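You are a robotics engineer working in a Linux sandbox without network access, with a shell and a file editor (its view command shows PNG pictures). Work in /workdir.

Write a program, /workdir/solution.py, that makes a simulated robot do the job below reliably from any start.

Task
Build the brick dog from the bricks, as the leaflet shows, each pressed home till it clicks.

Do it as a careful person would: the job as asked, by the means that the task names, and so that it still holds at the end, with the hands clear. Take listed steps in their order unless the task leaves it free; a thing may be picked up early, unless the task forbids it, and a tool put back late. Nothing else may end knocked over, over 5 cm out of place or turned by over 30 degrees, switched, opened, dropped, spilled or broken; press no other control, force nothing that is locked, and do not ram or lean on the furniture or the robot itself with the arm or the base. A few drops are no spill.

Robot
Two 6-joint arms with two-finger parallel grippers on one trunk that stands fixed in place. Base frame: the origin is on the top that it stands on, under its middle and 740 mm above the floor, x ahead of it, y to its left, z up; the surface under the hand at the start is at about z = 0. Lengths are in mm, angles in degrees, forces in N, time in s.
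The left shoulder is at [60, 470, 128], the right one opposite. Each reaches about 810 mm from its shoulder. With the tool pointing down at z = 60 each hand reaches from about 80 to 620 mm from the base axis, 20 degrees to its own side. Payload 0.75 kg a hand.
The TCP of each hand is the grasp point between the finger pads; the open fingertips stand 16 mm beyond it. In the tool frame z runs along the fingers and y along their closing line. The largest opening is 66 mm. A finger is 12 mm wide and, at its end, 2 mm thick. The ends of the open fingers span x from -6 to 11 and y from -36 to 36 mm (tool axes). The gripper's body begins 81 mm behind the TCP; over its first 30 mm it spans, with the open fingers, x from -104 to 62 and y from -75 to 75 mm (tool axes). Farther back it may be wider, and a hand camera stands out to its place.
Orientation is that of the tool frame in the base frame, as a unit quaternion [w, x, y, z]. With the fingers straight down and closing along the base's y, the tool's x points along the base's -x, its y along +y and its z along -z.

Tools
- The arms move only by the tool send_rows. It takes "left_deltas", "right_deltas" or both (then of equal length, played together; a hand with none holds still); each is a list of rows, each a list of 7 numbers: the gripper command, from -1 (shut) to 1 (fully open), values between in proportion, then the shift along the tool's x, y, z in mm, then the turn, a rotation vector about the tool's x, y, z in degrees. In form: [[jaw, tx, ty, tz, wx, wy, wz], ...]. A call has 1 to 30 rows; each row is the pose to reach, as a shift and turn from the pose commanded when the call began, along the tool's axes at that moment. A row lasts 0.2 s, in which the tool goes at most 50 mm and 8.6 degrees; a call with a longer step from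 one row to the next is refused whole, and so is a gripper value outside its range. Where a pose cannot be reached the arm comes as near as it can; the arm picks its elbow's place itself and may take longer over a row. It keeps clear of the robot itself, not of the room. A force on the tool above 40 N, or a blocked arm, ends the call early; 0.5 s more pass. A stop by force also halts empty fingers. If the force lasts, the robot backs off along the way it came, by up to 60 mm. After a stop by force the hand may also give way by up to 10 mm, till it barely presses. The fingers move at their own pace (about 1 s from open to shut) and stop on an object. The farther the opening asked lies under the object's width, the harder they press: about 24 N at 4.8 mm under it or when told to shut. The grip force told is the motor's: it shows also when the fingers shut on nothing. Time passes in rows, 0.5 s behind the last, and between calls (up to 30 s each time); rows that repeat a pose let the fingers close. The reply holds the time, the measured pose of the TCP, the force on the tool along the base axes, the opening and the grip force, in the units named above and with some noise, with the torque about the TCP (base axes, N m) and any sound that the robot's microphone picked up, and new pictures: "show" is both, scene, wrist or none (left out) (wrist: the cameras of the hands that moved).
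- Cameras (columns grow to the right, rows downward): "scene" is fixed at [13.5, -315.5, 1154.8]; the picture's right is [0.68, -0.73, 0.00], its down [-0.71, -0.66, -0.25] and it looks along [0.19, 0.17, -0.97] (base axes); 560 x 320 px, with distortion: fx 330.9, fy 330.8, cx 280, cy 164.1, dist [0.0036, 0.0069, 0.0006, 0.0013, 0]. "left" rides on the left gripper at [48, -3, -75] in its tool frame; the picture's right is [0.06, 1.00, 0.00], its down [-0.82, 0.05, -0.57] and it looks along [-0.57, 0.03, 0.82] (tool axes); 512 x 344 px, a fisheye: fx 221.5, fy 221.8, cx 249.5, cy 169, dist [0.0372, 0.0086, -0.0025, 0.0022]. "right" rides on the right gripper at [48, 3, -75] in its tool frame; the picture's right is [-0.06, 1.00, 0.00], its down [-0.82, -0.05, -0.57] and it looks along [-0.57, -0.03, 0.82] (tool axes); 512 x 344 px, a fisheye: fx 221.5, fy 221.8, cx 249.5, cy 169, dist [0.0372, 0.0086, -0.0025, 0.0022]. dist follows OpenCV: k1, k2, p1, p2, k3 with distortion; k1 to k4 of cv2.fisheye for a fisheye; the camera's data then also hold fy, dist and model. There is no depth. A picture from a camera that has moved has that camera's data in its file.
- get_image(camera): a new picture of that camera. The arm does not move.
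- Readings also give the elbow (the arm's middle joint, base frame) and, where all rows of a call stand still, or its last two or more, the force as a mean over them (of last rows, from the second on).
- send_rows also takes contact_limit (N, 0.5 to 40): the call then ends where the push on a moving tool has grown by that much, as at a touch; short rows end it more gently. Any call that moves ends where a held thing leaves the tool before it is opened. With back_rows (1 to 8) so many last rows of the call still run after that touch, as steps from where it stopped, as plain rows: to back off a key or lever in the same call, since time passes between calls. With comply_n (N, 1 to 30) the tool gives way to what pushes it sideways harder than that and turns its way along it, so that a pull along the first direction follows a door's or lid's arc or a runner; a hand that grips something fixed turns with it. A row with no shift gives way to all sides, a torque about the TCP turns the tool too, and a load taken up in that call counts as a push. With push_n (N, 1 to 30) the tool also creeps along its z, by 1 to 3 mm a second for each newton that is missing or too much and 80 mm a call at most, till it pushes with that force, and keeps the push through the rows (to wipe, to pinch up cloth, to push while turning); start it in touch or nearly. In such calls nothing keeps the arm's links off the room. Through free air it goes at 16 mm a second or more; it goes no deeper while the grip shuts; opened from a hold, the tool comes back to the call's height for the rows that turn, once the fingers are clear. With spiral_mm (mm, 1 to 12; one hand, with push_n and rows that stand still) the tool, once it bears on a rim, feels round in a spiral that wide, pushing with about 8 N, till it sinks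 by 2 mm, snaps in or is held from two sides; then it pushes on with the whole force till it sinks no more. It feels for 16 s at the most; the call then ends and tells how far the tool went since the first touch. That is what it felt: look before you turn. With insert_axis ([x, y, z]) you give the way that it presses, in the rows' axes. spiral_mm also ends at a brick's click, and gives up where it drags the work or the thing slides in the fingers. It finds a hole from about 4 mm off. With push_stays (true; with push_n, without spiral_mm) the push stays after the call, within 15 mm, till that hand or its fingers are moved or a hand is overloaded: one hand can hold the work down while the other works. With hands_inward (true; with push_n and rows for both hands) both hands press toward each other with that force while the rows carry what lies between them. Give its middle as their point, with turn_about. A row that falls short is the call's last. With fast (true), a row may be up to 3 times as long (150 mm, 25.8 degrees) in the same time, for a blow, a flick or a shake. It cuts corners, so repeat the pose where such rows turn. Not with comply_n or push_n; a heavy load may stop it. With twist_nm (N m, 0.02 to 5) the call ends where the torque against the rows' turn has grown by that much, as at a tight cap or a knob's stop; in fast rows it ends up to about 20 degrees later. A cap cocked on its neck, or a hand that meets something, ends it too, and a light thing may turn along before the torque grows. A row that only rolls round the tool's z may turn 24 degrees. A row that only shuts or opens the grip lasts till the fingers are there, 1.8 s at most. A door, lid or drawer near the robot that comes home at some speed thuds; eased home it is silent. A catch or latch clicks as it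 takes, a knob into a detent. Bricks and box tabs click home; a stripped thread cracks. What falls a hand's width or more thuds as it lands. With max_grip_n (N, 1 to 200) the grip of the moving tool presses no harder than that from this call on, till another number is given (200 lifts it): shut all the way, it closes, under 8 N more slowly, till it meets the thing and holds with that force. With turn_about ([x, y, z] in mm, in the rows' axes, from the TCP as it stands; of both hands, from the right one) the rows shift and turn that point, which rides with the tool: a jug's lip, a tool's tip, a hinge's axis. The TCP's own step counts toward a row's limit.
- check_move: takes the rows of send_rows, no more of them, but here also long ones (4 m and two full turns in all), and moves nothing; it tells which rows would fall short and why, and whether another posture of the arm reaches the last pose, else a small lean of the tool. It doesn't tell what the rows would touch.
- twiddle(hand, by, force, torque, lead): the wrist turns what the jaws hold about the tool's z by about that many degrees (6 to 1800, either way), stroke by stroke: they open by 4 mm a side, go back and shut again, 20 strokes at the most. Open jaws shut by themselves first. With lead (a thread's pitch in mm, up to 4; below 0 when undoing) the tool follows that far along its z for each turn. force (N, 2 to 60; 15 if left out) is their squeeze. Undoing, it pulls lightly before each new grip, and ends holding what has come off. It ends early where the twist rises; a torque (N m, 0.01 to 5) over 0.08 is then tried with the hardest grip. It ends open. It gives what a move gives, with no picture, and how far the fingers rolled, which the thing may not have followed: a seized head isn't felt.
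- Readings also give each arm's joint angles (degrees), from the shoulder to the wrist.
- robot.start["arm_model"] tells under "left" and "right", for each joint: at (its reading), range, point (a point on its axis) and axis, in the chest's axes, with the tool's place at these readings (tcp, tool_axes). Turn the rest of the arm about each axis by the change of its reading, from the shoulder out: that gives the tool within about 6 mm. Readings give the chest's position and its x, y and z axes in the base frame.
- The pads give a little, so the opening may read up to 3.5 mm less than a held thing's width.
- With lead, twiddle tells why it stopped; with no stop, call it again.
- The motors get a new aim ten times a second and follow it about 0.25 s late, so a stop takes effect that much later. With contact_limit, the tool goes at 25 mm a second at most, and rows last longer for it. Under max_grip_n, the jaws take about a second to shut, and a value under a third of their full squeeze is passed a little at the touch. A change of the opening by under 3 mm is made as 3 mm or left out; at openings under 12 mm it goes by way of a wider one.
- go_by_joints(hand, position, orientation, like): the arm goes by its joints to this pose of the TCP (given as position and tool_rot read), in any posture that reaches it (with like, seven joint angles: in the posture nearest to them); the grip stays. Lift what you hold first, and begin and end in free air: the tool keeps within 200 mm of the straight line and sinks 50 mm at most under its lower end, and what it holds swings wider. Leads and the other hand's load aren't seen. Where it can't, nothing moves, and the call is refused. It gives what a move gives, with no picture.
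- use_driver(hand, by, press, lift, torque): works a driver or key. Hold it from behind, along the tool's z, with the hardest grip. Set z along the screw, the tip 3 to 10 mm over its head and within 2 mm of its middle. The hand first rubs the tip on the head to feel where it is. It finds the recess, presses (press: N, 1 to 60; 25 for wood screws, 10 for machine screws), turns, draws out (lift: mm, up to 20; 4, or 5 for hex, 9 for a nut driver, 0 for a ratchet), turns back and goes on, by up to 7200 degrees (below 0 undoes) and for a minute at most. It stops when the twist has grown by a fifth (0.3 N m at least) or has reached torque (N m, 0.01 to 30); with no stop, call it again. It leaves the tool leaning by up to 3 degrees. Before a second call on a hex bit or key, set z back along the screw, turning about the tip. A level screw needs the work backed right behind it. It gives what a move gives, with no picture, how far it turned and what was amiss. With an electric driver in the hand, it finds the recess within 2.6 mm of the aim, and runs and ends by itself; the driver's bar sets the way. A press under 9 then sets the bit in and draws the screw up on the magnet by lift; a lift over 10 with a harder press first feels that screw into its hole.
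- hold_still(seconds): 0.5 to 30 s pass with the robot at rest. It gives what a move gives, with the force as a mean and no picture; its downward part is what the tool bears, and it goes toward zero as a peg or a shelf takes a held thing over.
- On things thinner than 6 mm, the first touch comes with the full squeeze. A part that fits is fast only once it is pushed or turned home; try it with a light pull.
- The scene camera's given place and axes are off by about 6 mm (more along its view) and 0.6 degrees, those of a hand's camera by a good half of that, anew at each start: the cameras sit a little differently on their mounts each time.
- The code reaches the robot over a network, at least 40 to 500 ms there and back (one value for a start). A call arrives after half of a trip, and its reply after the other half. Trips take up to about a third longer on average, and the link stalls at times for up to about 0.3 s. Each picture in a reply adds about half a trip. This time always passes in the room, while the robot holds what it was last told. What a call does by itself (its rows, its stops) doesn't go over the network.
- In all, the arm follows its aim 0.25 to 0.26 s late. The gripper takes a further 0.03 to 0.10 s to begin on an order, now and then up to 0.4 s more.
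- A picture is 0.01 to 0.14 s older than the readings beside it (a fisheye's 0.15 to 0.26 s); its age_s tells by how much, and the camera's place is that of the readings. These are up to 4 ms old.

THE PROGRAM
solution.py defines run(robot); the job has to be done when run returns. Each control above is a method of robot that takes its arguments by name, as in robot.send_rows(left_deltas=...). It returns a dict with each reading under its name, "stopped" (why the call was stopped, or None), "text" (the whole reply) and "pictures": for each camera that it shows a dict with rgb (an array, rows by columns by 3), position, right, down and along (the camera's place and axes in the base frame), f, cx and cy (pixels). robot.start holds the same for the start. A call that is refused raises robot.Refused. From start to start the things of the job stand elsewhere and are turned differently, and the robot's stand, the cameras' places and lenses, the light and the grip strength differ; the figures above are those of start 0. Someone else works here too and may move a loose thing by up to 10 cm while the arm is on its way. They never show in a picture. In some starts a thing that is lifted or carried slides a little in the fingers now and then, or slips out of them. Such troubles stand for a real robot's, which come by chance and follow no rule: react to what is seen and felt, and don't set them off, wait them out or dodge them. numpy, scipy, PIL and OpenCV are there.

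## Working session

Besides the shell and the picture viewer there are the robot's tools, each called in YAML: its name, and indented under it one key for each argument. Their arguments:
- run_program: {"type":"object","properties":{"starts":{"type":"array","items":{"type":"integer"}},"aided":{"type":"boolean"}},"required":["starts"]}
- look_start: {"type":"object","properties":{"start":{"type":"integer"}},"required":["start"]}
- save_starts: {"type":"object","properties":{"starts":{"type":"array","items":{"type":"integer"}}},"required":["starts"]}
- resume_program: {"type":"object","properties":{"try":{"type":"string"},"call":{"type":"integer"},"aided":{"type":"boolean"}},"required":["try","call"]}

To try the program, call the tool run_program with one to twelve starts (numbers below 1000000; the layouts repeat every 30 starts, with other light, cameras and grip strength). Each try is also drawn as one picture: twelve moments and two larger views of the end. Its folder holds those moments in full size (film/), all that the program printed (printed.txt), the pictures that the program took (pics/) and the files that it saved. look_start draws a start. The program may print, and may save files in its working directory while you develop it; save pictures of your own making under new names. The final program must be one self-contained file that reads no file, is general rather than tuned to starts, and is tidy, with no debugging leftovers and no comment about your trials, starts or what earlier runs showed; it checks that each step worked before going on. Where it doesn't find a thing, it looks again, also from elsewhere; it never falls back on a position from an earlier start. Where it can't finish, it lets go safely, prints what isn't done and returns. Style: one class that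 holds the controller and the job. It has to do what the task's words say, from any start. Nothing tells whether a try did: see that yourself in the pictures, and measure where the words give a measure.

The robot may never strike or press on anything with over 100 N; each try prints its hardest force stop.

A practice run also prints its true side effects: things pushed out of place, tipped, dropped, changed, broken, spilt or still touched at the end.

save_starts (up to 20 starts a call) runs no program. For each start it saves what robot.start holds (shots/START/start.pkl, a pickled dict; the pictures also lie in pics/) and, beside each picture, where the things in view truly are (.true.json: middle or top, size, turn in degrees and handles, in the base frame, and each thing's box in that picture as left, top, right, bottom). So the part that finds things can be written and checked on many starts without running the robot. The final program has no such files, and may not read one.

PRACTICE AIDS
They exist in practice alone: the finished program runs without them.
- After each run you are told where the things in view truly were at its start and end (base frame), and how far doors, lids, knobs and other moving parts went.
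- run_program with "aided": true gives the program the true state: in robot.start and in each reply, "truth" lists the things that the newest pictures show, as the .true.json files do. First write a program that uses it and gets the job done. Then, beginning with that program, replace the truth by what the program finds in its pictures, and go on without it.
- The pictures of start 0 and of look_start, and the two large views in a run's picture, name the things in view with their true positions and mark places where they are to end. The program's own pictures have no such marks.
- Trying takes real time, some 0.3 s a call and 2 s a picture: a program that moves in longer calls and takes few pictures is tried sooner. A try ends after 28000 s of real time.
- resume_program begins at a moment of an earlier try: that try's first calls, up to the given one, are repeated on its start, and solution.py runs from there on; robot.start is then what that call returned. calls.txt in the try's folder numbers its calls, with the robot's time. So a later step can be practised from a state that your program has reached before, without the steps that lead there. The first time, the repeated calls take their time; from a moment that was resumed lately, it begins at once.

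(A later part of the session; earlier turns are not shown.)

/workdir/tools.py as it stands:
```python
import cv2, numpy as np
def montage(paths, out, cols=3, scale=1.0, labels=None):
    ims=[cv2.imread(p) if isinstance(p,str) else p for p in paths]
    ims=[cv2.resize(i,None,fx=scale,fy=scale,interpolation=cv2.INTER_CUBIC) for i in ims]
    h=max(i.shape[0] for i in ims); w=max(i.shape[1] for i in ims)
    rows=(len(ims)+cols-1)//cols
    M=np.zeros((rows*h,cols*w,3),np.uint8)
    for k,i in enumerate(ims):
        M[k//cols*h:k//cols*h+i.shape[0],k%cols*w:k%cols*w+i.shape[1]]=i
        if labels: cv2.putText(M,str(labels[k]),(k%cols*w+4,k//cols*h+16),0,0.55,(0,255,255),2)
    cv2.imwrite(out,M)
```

View /workdir/runs/002_start1/pics/000_scene.png

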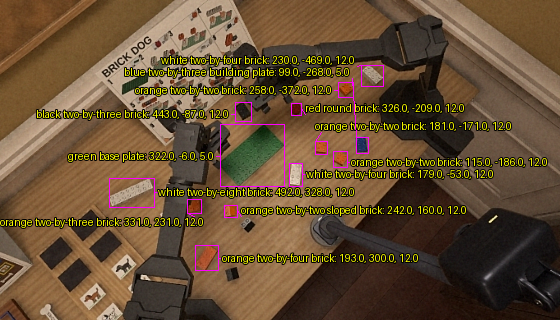

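```bash
cd /workdir; cat >> tools.py <<'E'
import pickle, json
def load(i): return pickle.load(open(f'/workdir/shots/{i}/start.pkl','rb'))
def camK(p): return np.array([[p['f'],0,p['cx']],[0,p.get('fy',p['f']),p['cy']],[0,0,1.]])
def camR(p): return np.array([p['right'],p['down'],p['along']],float).T
def rays(p,uv):
    uv=np.array(uv,float).reshape(-1,1,2)
    if p['model']=='fisheye': n=cv2.fisheye.undistortPoints(uv,camK(p),np.array(p['dist'],float))
    else: n=cv2.undistortPoints(uv,camK(p),np.array(p['dist'],float))
    n=n.reshape(-1,2); d=np.c_[n,np.ones(len(n))]@camR(p).T
    return d/np.linalg.norm(d,axis=1)[:,None]
def onz(p,uv,z=0):
    d=rays(p,uv); o=np.array(p['position'],float); return o+d*((z-o[2])/d[:,2])[:,None]
E
python3 -c "
from tools import *
s=load(0); P=s['pictures']
print(onz(P['scene'],[[289,69],[380,157],[327,9],[429,110]]))
print(onz(P['right'],[[181,157],[330,158]]))
a=rays(P['scene'],[[429,110]])[0]; b=rays(P['right'],[[157,312]])[0]
o1=P['scene']['position'];o2=P['right']['position']
t=np.linalg.lstsq(np.c_[a,-b],o2-o1,rcond=None)[0]; print(o1+t[0]*a,o2+t[1]*b)
a=rays(P['scene'],[[380,157]])[0]; b=rays(P['right'],[[181,157]])[0]
t=np.linalg.lstsq(np.c_[a,-b],o2-o1,rcond=None)[0]; print(o1+t[0]*a,o2+t[1]*b)
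cv2.imwrite('tmp/a.png',cv2.resize(P['scene']['rgb'][...,::-1],None,fx=3,fy=3,interpolation=cv2.INTER_CUBIC))
"
```

```text
[[ 540.13841042  123.24897517    0.        ]
 [ 500.07342387 -359.12572234    0.        ]
 [ 849.02173235  194.05548062    0.        ]
 [ 769.14145729 -379.60866101    0.        ]]
[[ 472.78980653 -340.51024747    0.        ]
 [ 489.82783677  -35.55259493    0.        ]]
[ 599.09128332 -365.1815953   259.87714015] [ 604.14186719 -356.63717879  262.70763847]
[ 525.18195237 -361.37692974  -59.59085986] [ 511.37020298 -367.61017177  -65.17494413]
```

View /workdir/tmp/a.png

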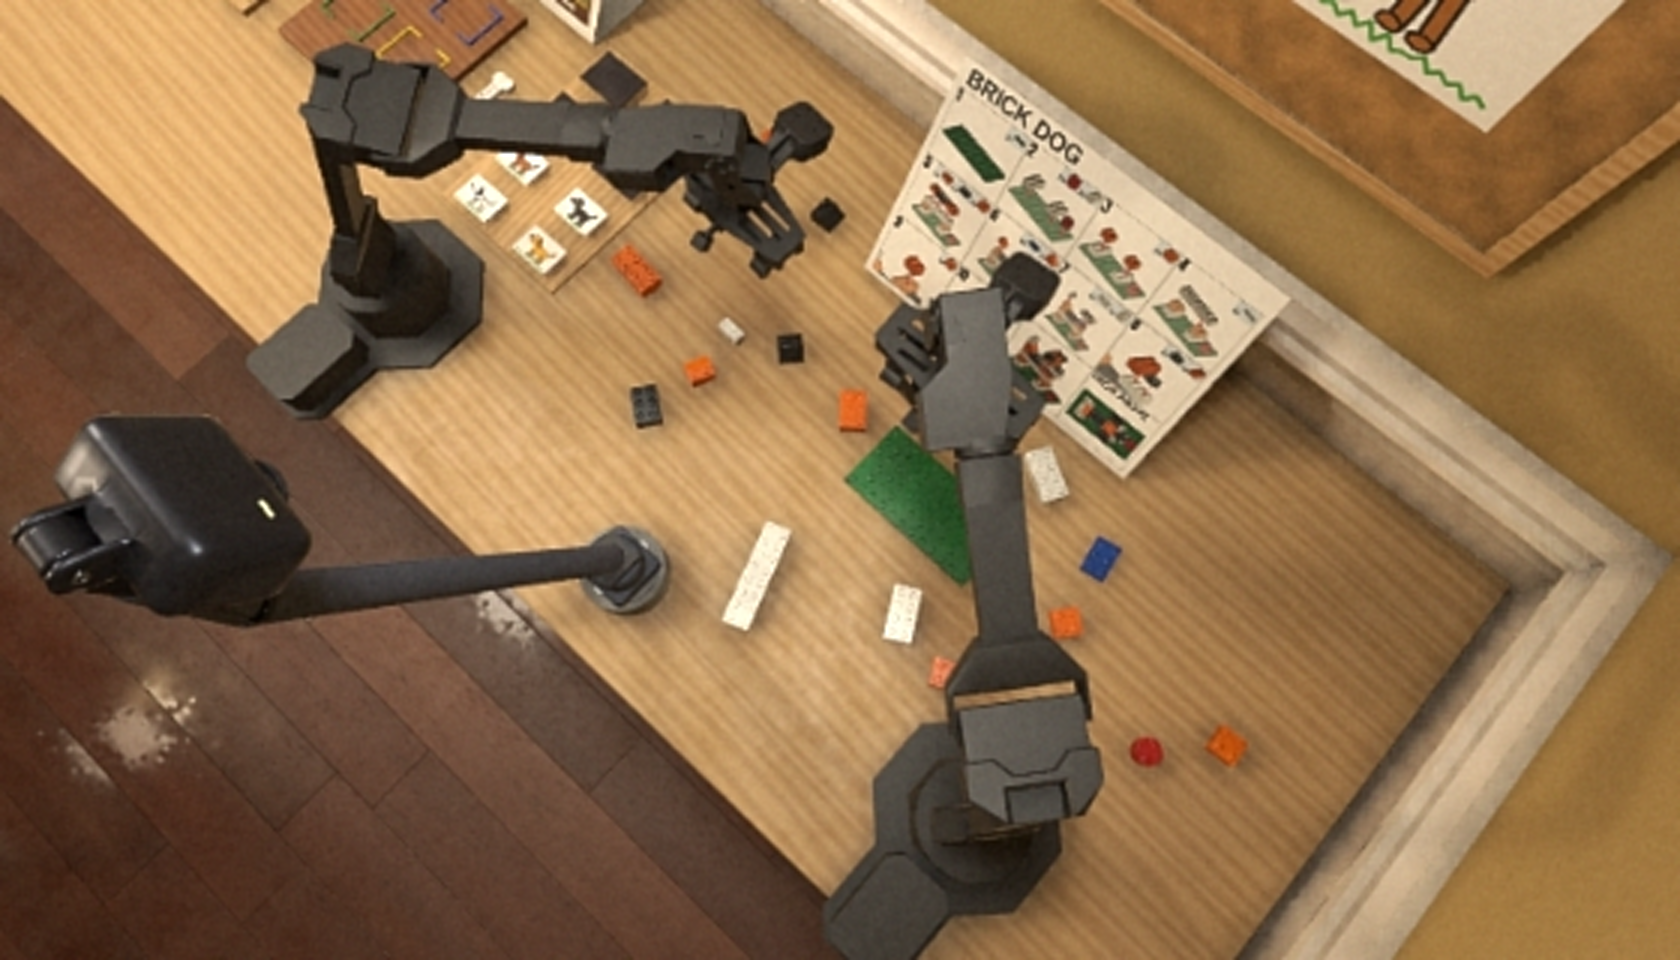

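```bash
cd /workdir; cat > explib.py <<'E'
import numpy as np, pickle
from scipy.spatial.transform import Rotation as Rot
def quatR(q): return Rot.from_quat([q[1],q[2],q[3],q[0]]).as_matrix()
DOWN=np.diag([-1.,1,-1])
def Rz(d): return Rot.from_euler('z',d,degrees=True).as_matrix()
def Ry(d): return Rot.from_euler('y',d,degrees=True).as_matrix()
def Rx(d): return Rot.from_euler('x',d,degrees=True).as_matrix()
class X:
    def __init__(s,robot):
        s.r=robot; s.last=robot.start; s.log=[]
        s.cmd={h:(np.array(s.last[h+'_position']),quatR(s.last[h+'_tool_rot'])) for h in('left','right')}
        s.jaw={'left':1.,'right':1.}
    def pose(s,h): return np.array(s.last[h+'_position']),quatR(s.last[h+'_tool_rot'])
    def go(s,h,p,R,step=35,astep=7,hold=0,show='none',tag=None,**kw):
        p=np.array(p,float)
        while True:
            p0,R0=s.cmd[h]
            d=R0.T@(p-p0); w=Rot.from_matrix(R0.T@R).as_rotvec(degrees=True)
            n=int(max(1,np.ceil(np.linalg.norm(d)/step),np.ceil(np.linalg.norm(w)/astep)))
            m=min(n,30-hold)
            rows=[[s.jaw[h],*(d*k/n),*(w*k/n)] for k in range(1,m+1)]
            if m==n: rows+=[rows[-1]]*hold
            s.last=s.r.send_rows(**{h+'_deltas':[[float(v) for v in r] for r in rows]},show=show if m==n else 'none',**kw)
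            s.cmd[h]=(p0+R0@d*m/n,R0@Rot.from_rotvec(w*m/n,degrees=True).as_matrix())
            if s.last['stopped']: print('STOP',s.last['stopped'])
            if m==n or s.last['stopped']: break
        s.log.append(dict(tag=tag,hand=h,cmd=s.cmd[h],reply=s.last))
        mp,mR=s.pose(h)
        print(tag,h,'t',s.last['t'],'cmd',s.cmd[h][0].round(1),'err',(mp-s.cmd[h][0]).round(1),Rot.from_matrix(mR@s.cmd[h][1].T).as_rotvec(degrees=True).round(1),'F',s.last[h+'_wrist_force'],'w',s.last[h+'_grip_width'])
        return s.last
    def save(s): pickle.dump(s.log,open('log.pkl','wb'))
E
cat explib.py > solution.py; cat >> solution.py <<'E'
def run(robot):
    x=X(robot)
    x.go('left',[250,350,250],DOWN)
    B=np.array([495,-360,0.]); U=np.array([105,0,260.]); Y=np.array([0,470,0.])
    for row,v in enumerate([0.76,0.46,0.16]):
        cols=range(4) if row%2==0 else range(3,-1,-1)
        for c in cols:
            T=B+U*v+Y*(c+0.5)/4
            pitch=[25,28,38][row]
            R=Ry(-(76-pitch))@DOWN
            d=np.array([np.cos(np.radians(pitch)),0,-np.sin(np.radians(pitch))])
            cam=T-d*140
            p=cam-R@np.array([48,3,-75])
            x.go('right',p,R,hold=2,show='wrist',tag=f'r{row}c{c}')
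    x.save()
    print(x.last['text'])
E
```

```text
(no output)
```

run_program:
  starts: [0]

```text
start 0: the program ran to its end; ended at 25 s after 13 calls; force stops 0; side effects: none; picture: runs/004_start0/film.png
truly, at the start (base frame, mm): green base plate middle [302.0, -206.0, 5.0], turned 89.0 degrees; white two-by-four brick middle [417.0, -166.0, 12.0], turned 79.0 degrees; white two-by-four brick middle [180.0, -271.0, 12.0], turned 28.0 degrees; red round brick middle [248.0, -575.0, 12.0], turned -33.0 degrees; orange two-by-two brick middle [161.0, -353.0, 12.0], turned -154.0 degrees; orange two-by-two brick middle [300.0, -417.0, 12.0], turned 51.0 degrees; white two-by-eight brick middle [100.0, -116.0, 12.0], turned 19.0 degrees; orange two-by-two brick middle [314.0, -637.0, 12.0], turned -177.0 degrees; black two-by-three brick middle [162.0, 131.0, 12.0], turned 53.0 degrees; orange two-by-three brick middle [327.0, -61.0, 12.0], turned 41.0 degrees; orange two-by-two sloped brick middle [240.0, 117.0, 12.0], turned 65.0 degrees; blue two-by-three building plate middle [389.0, -401.0, 5.0], turned -170.0 degrees; white one-by-two brick middle [303.0, 122.0, 12.0], turned -92.0 degrees; white two-by-four brick middle [423.0, -288.0, 12.0], turned -121.0 degrees; orange two-by-four brick middle [282.0, 270.0, 12.0], turned 83.0 degrees; black round plate middle [178.0, -500.0, 5.0], turned 95.0 degrees
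truly, at the end (base frame, mm): green base plate middle [302.0, -206.0, 5.0], turned 89.0 degrees; white two-by-four brick middle [417.0, -166.0, 12.0], turned 79.0 degrees; white two-by-four brick middle [180.0, -271.0, 12.0], turned 28.0 degrees; red round brick middle [248.0, -575.0, 12.0], turned -33.0 degrees; orange two-by-two brick middle [300.0, -417.0, 12.0], turned 51.0 degrees; white two-by-eight brick middle [100.0, -116.0, 12.0], turned 19.0 degrees; orange two-by-two brick middle [314.0, -637.0, 12.0], turned -177.0 degrees; black two-by-three brick middle [162.0, 131.0, 12.0], turned 53.0 degrees; orange two-by-three brick middle [327.0, -61.0, 12.0], turned 41.0 degrees; orange two-by-two sloped brick middle [240.0, 117.0, 12.0], turned 65.0 degrees; blue two-by-three building plate middle [389.0, -401.0, 5.0], turned -170.0 degrees; white one-by-two brick middle [303.0, 122.0, 12.0], turned -92.0 degrees; white two-by-four brick middle [423.0, -288.0, 12.0], turned -121.0 degrees; orange two-by-four brick middle [282.0, 270.0, 12.0], turned 83.0 degrees; black round plate middle [178.0, -500.0, 5.0], turned 95.0 degrees; orange two-by-two brick middle [543.0, 267.0, 12.0], turned 76.0 degrees
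None left t 2.2 cmd [250. 350. 250.] err [ 1.8 -0.5  0.2] [-0.3 -0.3  0.1] F [3.3, -3.0, 3.4] w 65.9
r0c0 right t 4.8 cmd [ 536.4 -304.2  246.9] err [-1.9 -0.6  4.4] [ 0.4  0.1 -0.1] F [1.2, 0.3, 4.9] w 65.9
r0c1 right t 6.7 cmd [ 536.4 -186.8  246.9] err [-2.  -0.3 -1.2] [-0.   0.4  0. ] F [-6.3, -5.4, -2.4] w 65.9
r0c2 right t 8.6 cmd [536.4 -69.3 246.9] err [-0.9  1.6 -1. ] [-0.3  0.2  0. ] F [-11.0, -13.8, -6.0] w 65.9
r0c3 right t 9.8 cmd [536.4  48.2 246.9] err [ -1.8 -66.1  -7.3] [-1.3  0.8  0.3] F [-4.7, -5.5, -0.5] w 65.9
r1c3 right t 11.6 cmd [507.5  48.2 170.8] err [  1.4 -68.  -17.1] [-1.1  1.2  0.3] F [12.8, 19.6, 0.6] w 65.9
r1c2 right t 13.4 cmd [507.5 -69.2 170.8] err [ -0.1 -67.9 -11.7] [-0.7  1.1  0.1] F [10.5, 11.0, 0.3] w 65.9
r1c1 right t 15.3 cmd [ 507.5 -186.7  170.8] err [  0.7 -68.9  -6.9] [-0.2  0.8  0.1] F [9.3, 7.0, -1.0] w 65.9
r1c0 right t 17.2 cmd [ 507.5 -304.2  170.8] err [ -0.4 -69.6  -6.2] [0.2 0.9 0.1] F [9.8, 2.3, -1.6] w 65.9
r2c0 right t 18.9 cmd [ 485.5 -304.2   98.2] err [ -0.1 -69.2   2.7] [ 0.3 -0.3 -0.3] F [0.6, 0.9, 3.7] w 65.9
r2c1 right t 20.8 cmd [ 485.5 -186.8   98.2] err [ -2.7 -70.5  -3.3] [ 0.1  0.4 -0.1] F [-6.6, -5.8, 0.6] w 65.9
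r2c2 right t 22.7 cmd [485.5 -69.3  98.2] err [ -3.3 -71.3  -1.4] [-0.4  0.1  0.2] F [-7.8, -8.9, 0.4] w 65.9
r2c3 right t 24.6 cmd [485.5  48.2  98.2] err [ -4.  -69.7  -1.2] [-0.4  0.1 -0. ] F [-9.3, -14.6, -2.3] w 65.9
t: 24.6
left_position: [249.3, 351.7, 249.2]
left_tool_rot: [0.001, -0.001, 1.0, -0.003]
left_wrist_force: [1.4, -0.9, 1.2]
left_mean force: [2.01, -1.5, 0.62]
left_torque: [0.06, 0.0, 0.0]
left_grip_width: 65.9
left_grasp_force: 0.1
left_joint angles: [31.7, -25.8, 0.0, 111.0, 0.3, 94.5, 31.8]
left_elbow: [-5.1, 510.0, 423.8]
right_position: [481.5, -21.5, 97.0]
right_tool_rot: [0.325, -0.001, 0.946, -0.003]
right_wrist_force: [-9.3, -14.6, -2.3]
right_mean force: [-8.19, -12.47, -1.1]
right_torque: [0.13, -0.18, 0.16]
right_grip_width: 65.9
right_grasp_force: 0.1
right_joint angles: [56.4, 42.1, 0.0, 58.8, -35.8, 61.4, 68.8]
right_elbow: [196.0, -266.0, 311.0]
right joints allow a turn about the tool's z of: [100.0, -240.0]
chest position: [-0.0, 0.1, 128.0]
chest axes: [[1.0, 0.0, 0.0], [0.0, 1.0, 0.0], [0.0, 0.0, 1.0]]
```

```bash
cd /workdir; ls runs/004_start0 runs/004_start0/pics; cat runs/004_start0/calls.txt | head -20; python3 -c "
from tools import *
L=pickle.load(open('runs/004_start0/log.pkl','rb'))
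print(L[4]['reply']['text'])
ims=[l['reply']['pictures']['right']['rgb'][::-1,::-1,::-1].copy() for l in L[1:]]
montage(ims,'tmp/a.png',4,0.9,[l['tag'] for l in L[1:]])
"
```

```text
runs/004_start0:
calls.txt
film
film.png
log.pkl
pics
printed.txt
solution.py

runs/004_start0/pics:
000_left.json
000_left.png
000_right.json
000_right.png
000_scene.json
000_scene.png
002_right.json
002_right.png
003_right.json
003_right.png
005_right.json
005_right.png
006_right.json
006_right.png
007_right.json
007_right.png
008_right.json
008_right.png
010_right.json
010_right.png
011_right.json
011_right.png
012_right.json
012_right.png
014_right.json
014_right.png
015_right.json
015_right.png
016_right.json
016_right.png
1 2.2 s send_rows
2 4.8 s send_rows
3 6.7 s send_rows
4 8.6 s send_rows
5 9.8 s send_rows
6 11.6 s send_rows
7 13.4 s send_rows
8 15.3 s send_rows
9 17.2 s send_rows
10 18.9 s send_rows
11 20.8 s send_rows
12 22.7 s send_rows
13 24.6 s send_rows
t: 9.8
left_position: [249.7, 351.5, 249.2]
left_tool_rot: [0.001, -0.001, 1.0, -0.003]
left_wrist_force: [3.2, -2.9, 1.9]
left_torque: [0.1, 0.03, -0.02]
left_grip_width: 65.9
left_grasp_force: 0.0
left_joint angles: [31.7, -25.6, 0.0, 110.9, 0.3, 94.5, 31.8]
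left_elbow: [-5.1, 510.0, 423.8]
right_position: [534.6, -17.9, 239.6]
right_tool_rot: [0.424, -0.007, 0.905, -0.009]
right_wrist_force: [-4.7, -5.5, -0.5]
right_torque: [0.04, -0.08, 0.06]
right_grip_width: 65.9
right_grasp_force: 0.1
right_joint angles: [54.7, 54.0, 0.0, 14.3, -40.0, 80.4, 49.3]
right_elbow: [220.0, -242.9, 256.2]
right hand out of reach, approached as far as the arm can: row 2 (row 2: the arm is stretched; short by 10.0 mm and 0.0 degrees)
right joints allow a turn about the tool's z of: [120.0, -220.0]
chest position: [-0.0, 0.1, 128.0]
chest axes: [[1.0, 0.0, 0.0], [0.0, 1.0, 0.0], [0.0, 0.0, 1.0]]
```

View /workdir/tmp/a.png

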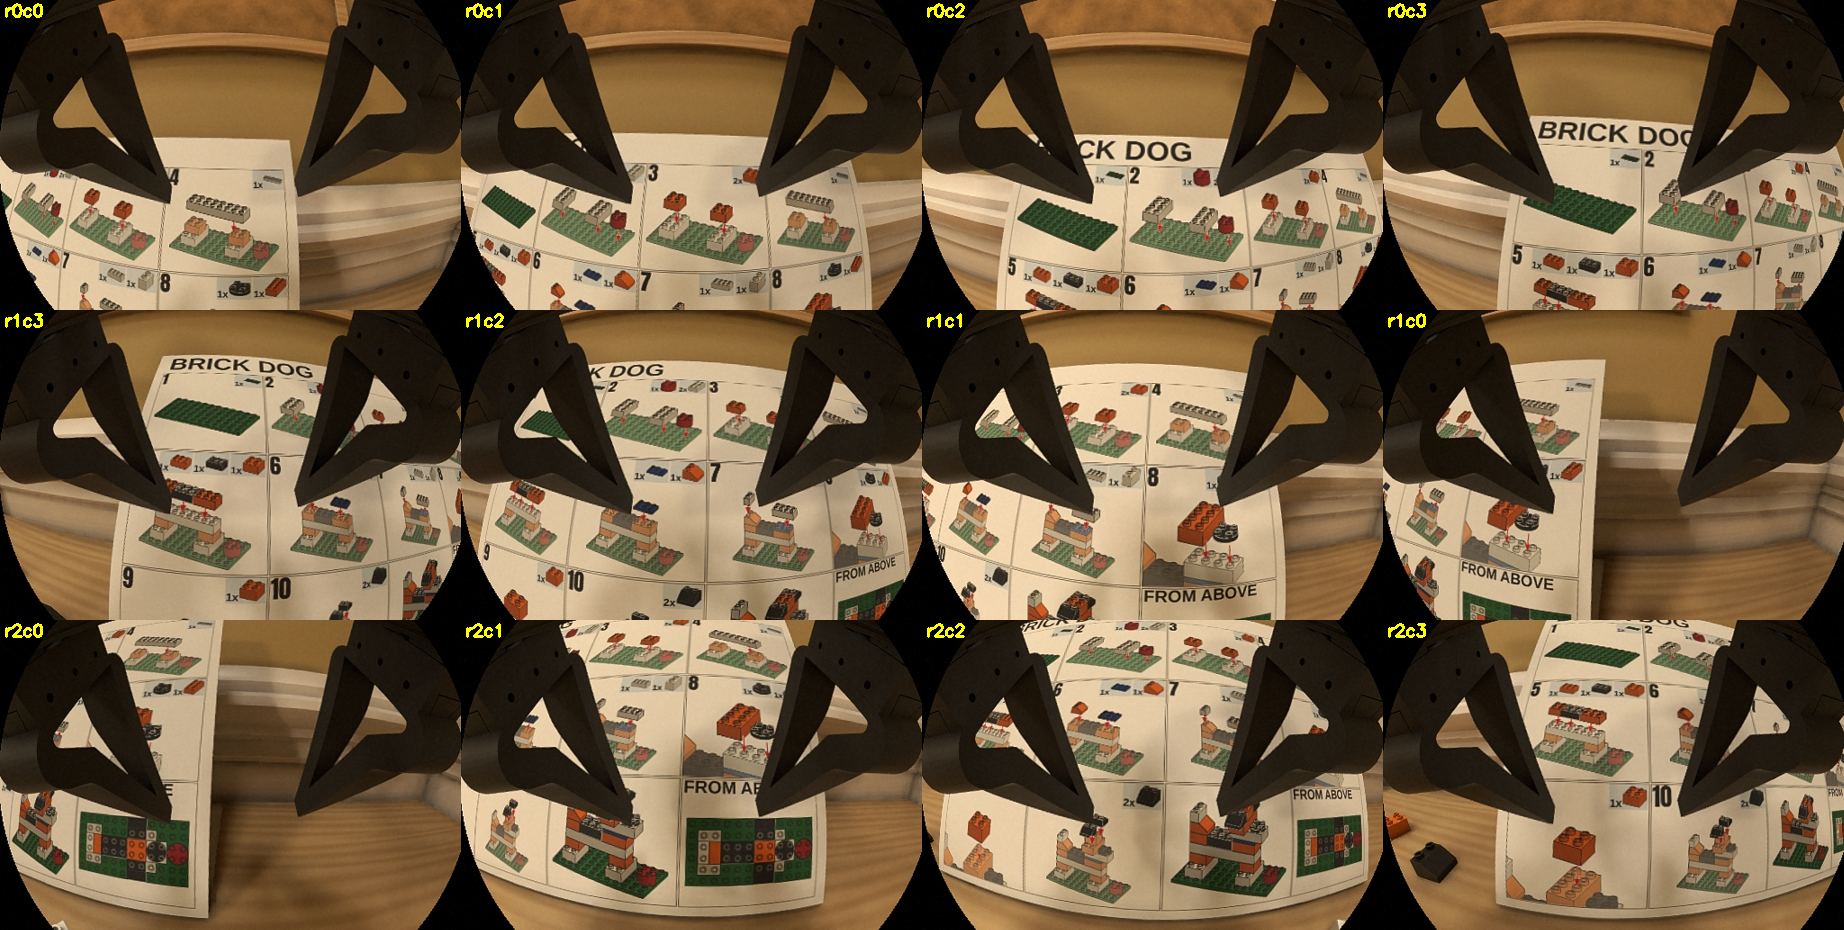

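View /workdir/runs/004_start0/film.png

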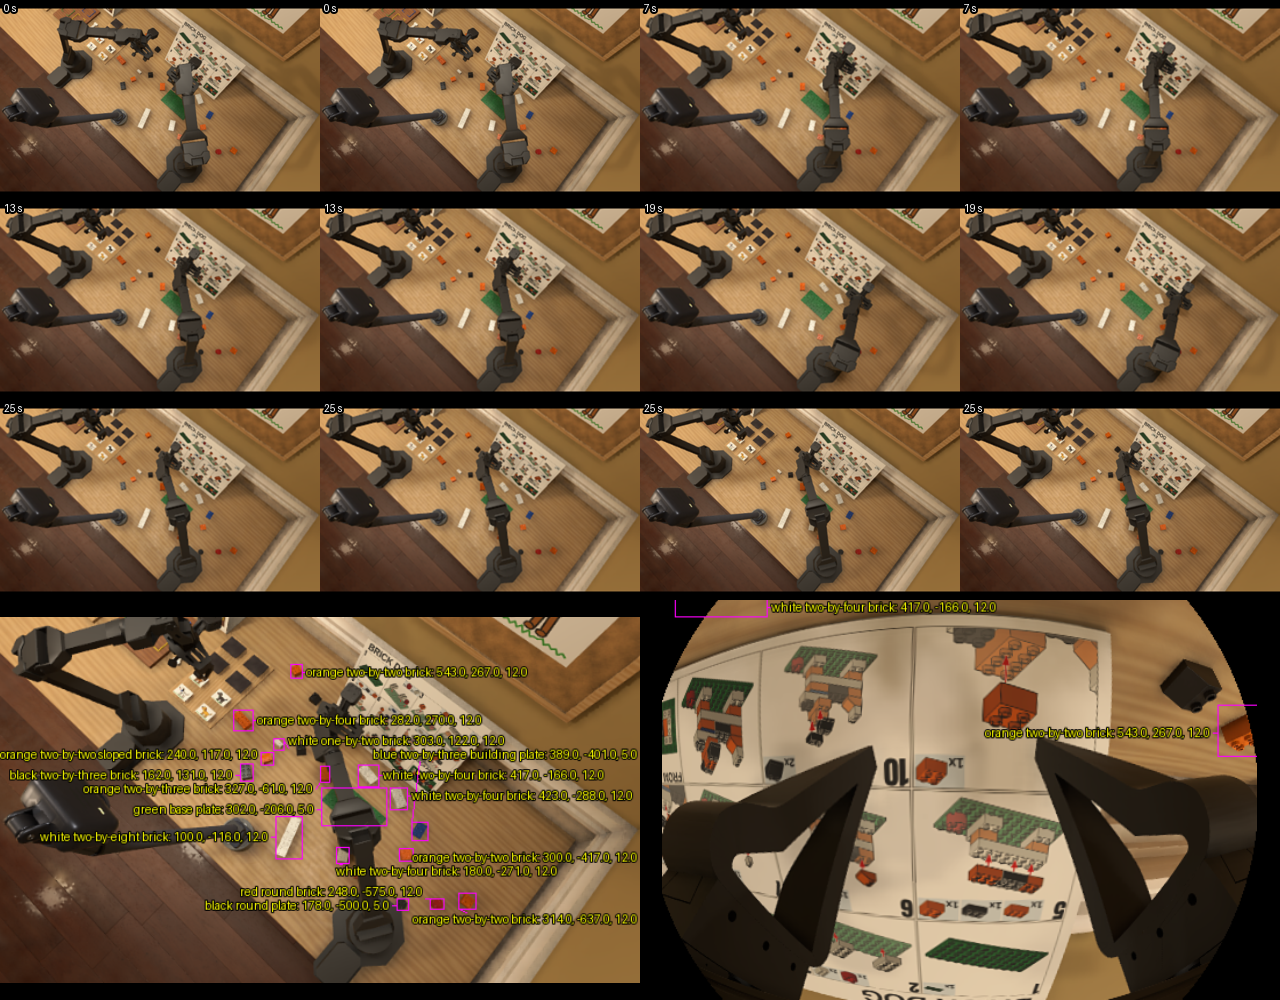

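```bash
cd /workdir; cat > rect.py <<'E'
from tools import *
L=pickle.load(open('runs/004_start0/log.pkl','rb'))[1:]
def proj(p,X):
    c=(X-np.array(p['position']))@camR(p)
    r=np.hypot(c[:,0],c[:,1]); th=np.arctan2(r,c[:,2]); k=p['dist']
    d=th*(1+k[0]*th**2+k[1]*th**4+k[2]*th**6+k[3]*th**8)/r
    return np.c_[p['f']*d*c[:,0]+p['cx'],p['fy']*d*c[:,1]+p['cy']]
def view(i,uv,half=62,S=7):
    p=L[i]['reply']['pictures']['right']
    uv=np.array([511-uv[0]/0.9,343-uv[1]/0.9])
    d=rays(p,[uv])[0]; T=np.array(p['position'])+d*140
    up=np.array([105,0,260.]);up/=np.linalg.norm(up); ri=np.array([0,-1.,0])
    a,b=np.meshgrid(np.arange(-half,half,1/S),np.arange(-half*.9,half*.9,1/S))
    X=T+a.reshape(-1,1)*ri-b.reshape(-1,1)*up
    m=proj(p,X).astype(np.float32).reshape(*a.shape,2)
    im=cv2.remap(p['rgb'][...,::-1].copy(),m[...,0],m[...,1],cv2.INTER_LANCZOS4)
    im=(255*(im/235.).clip(0,1)**0.7).astype(np.uint8)
    return im
montage([view(2,(265,220)),view(1,(245,222)),view(0,(225,222)),view(4,(200,205))],'tmp/a.png',2)
montage([view(5,(180,210)),view(5,(300,212)),view(6,(280,215)),view(11,(195,225))],'tmp/b.png',2)
montage([view(11,(330,222)),view(10,(315,222)),view(9,(285,225)),view(8,(140,225))],'tmp/c.png',2)
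E
python3 rect.py
```

```text
(no output)
```

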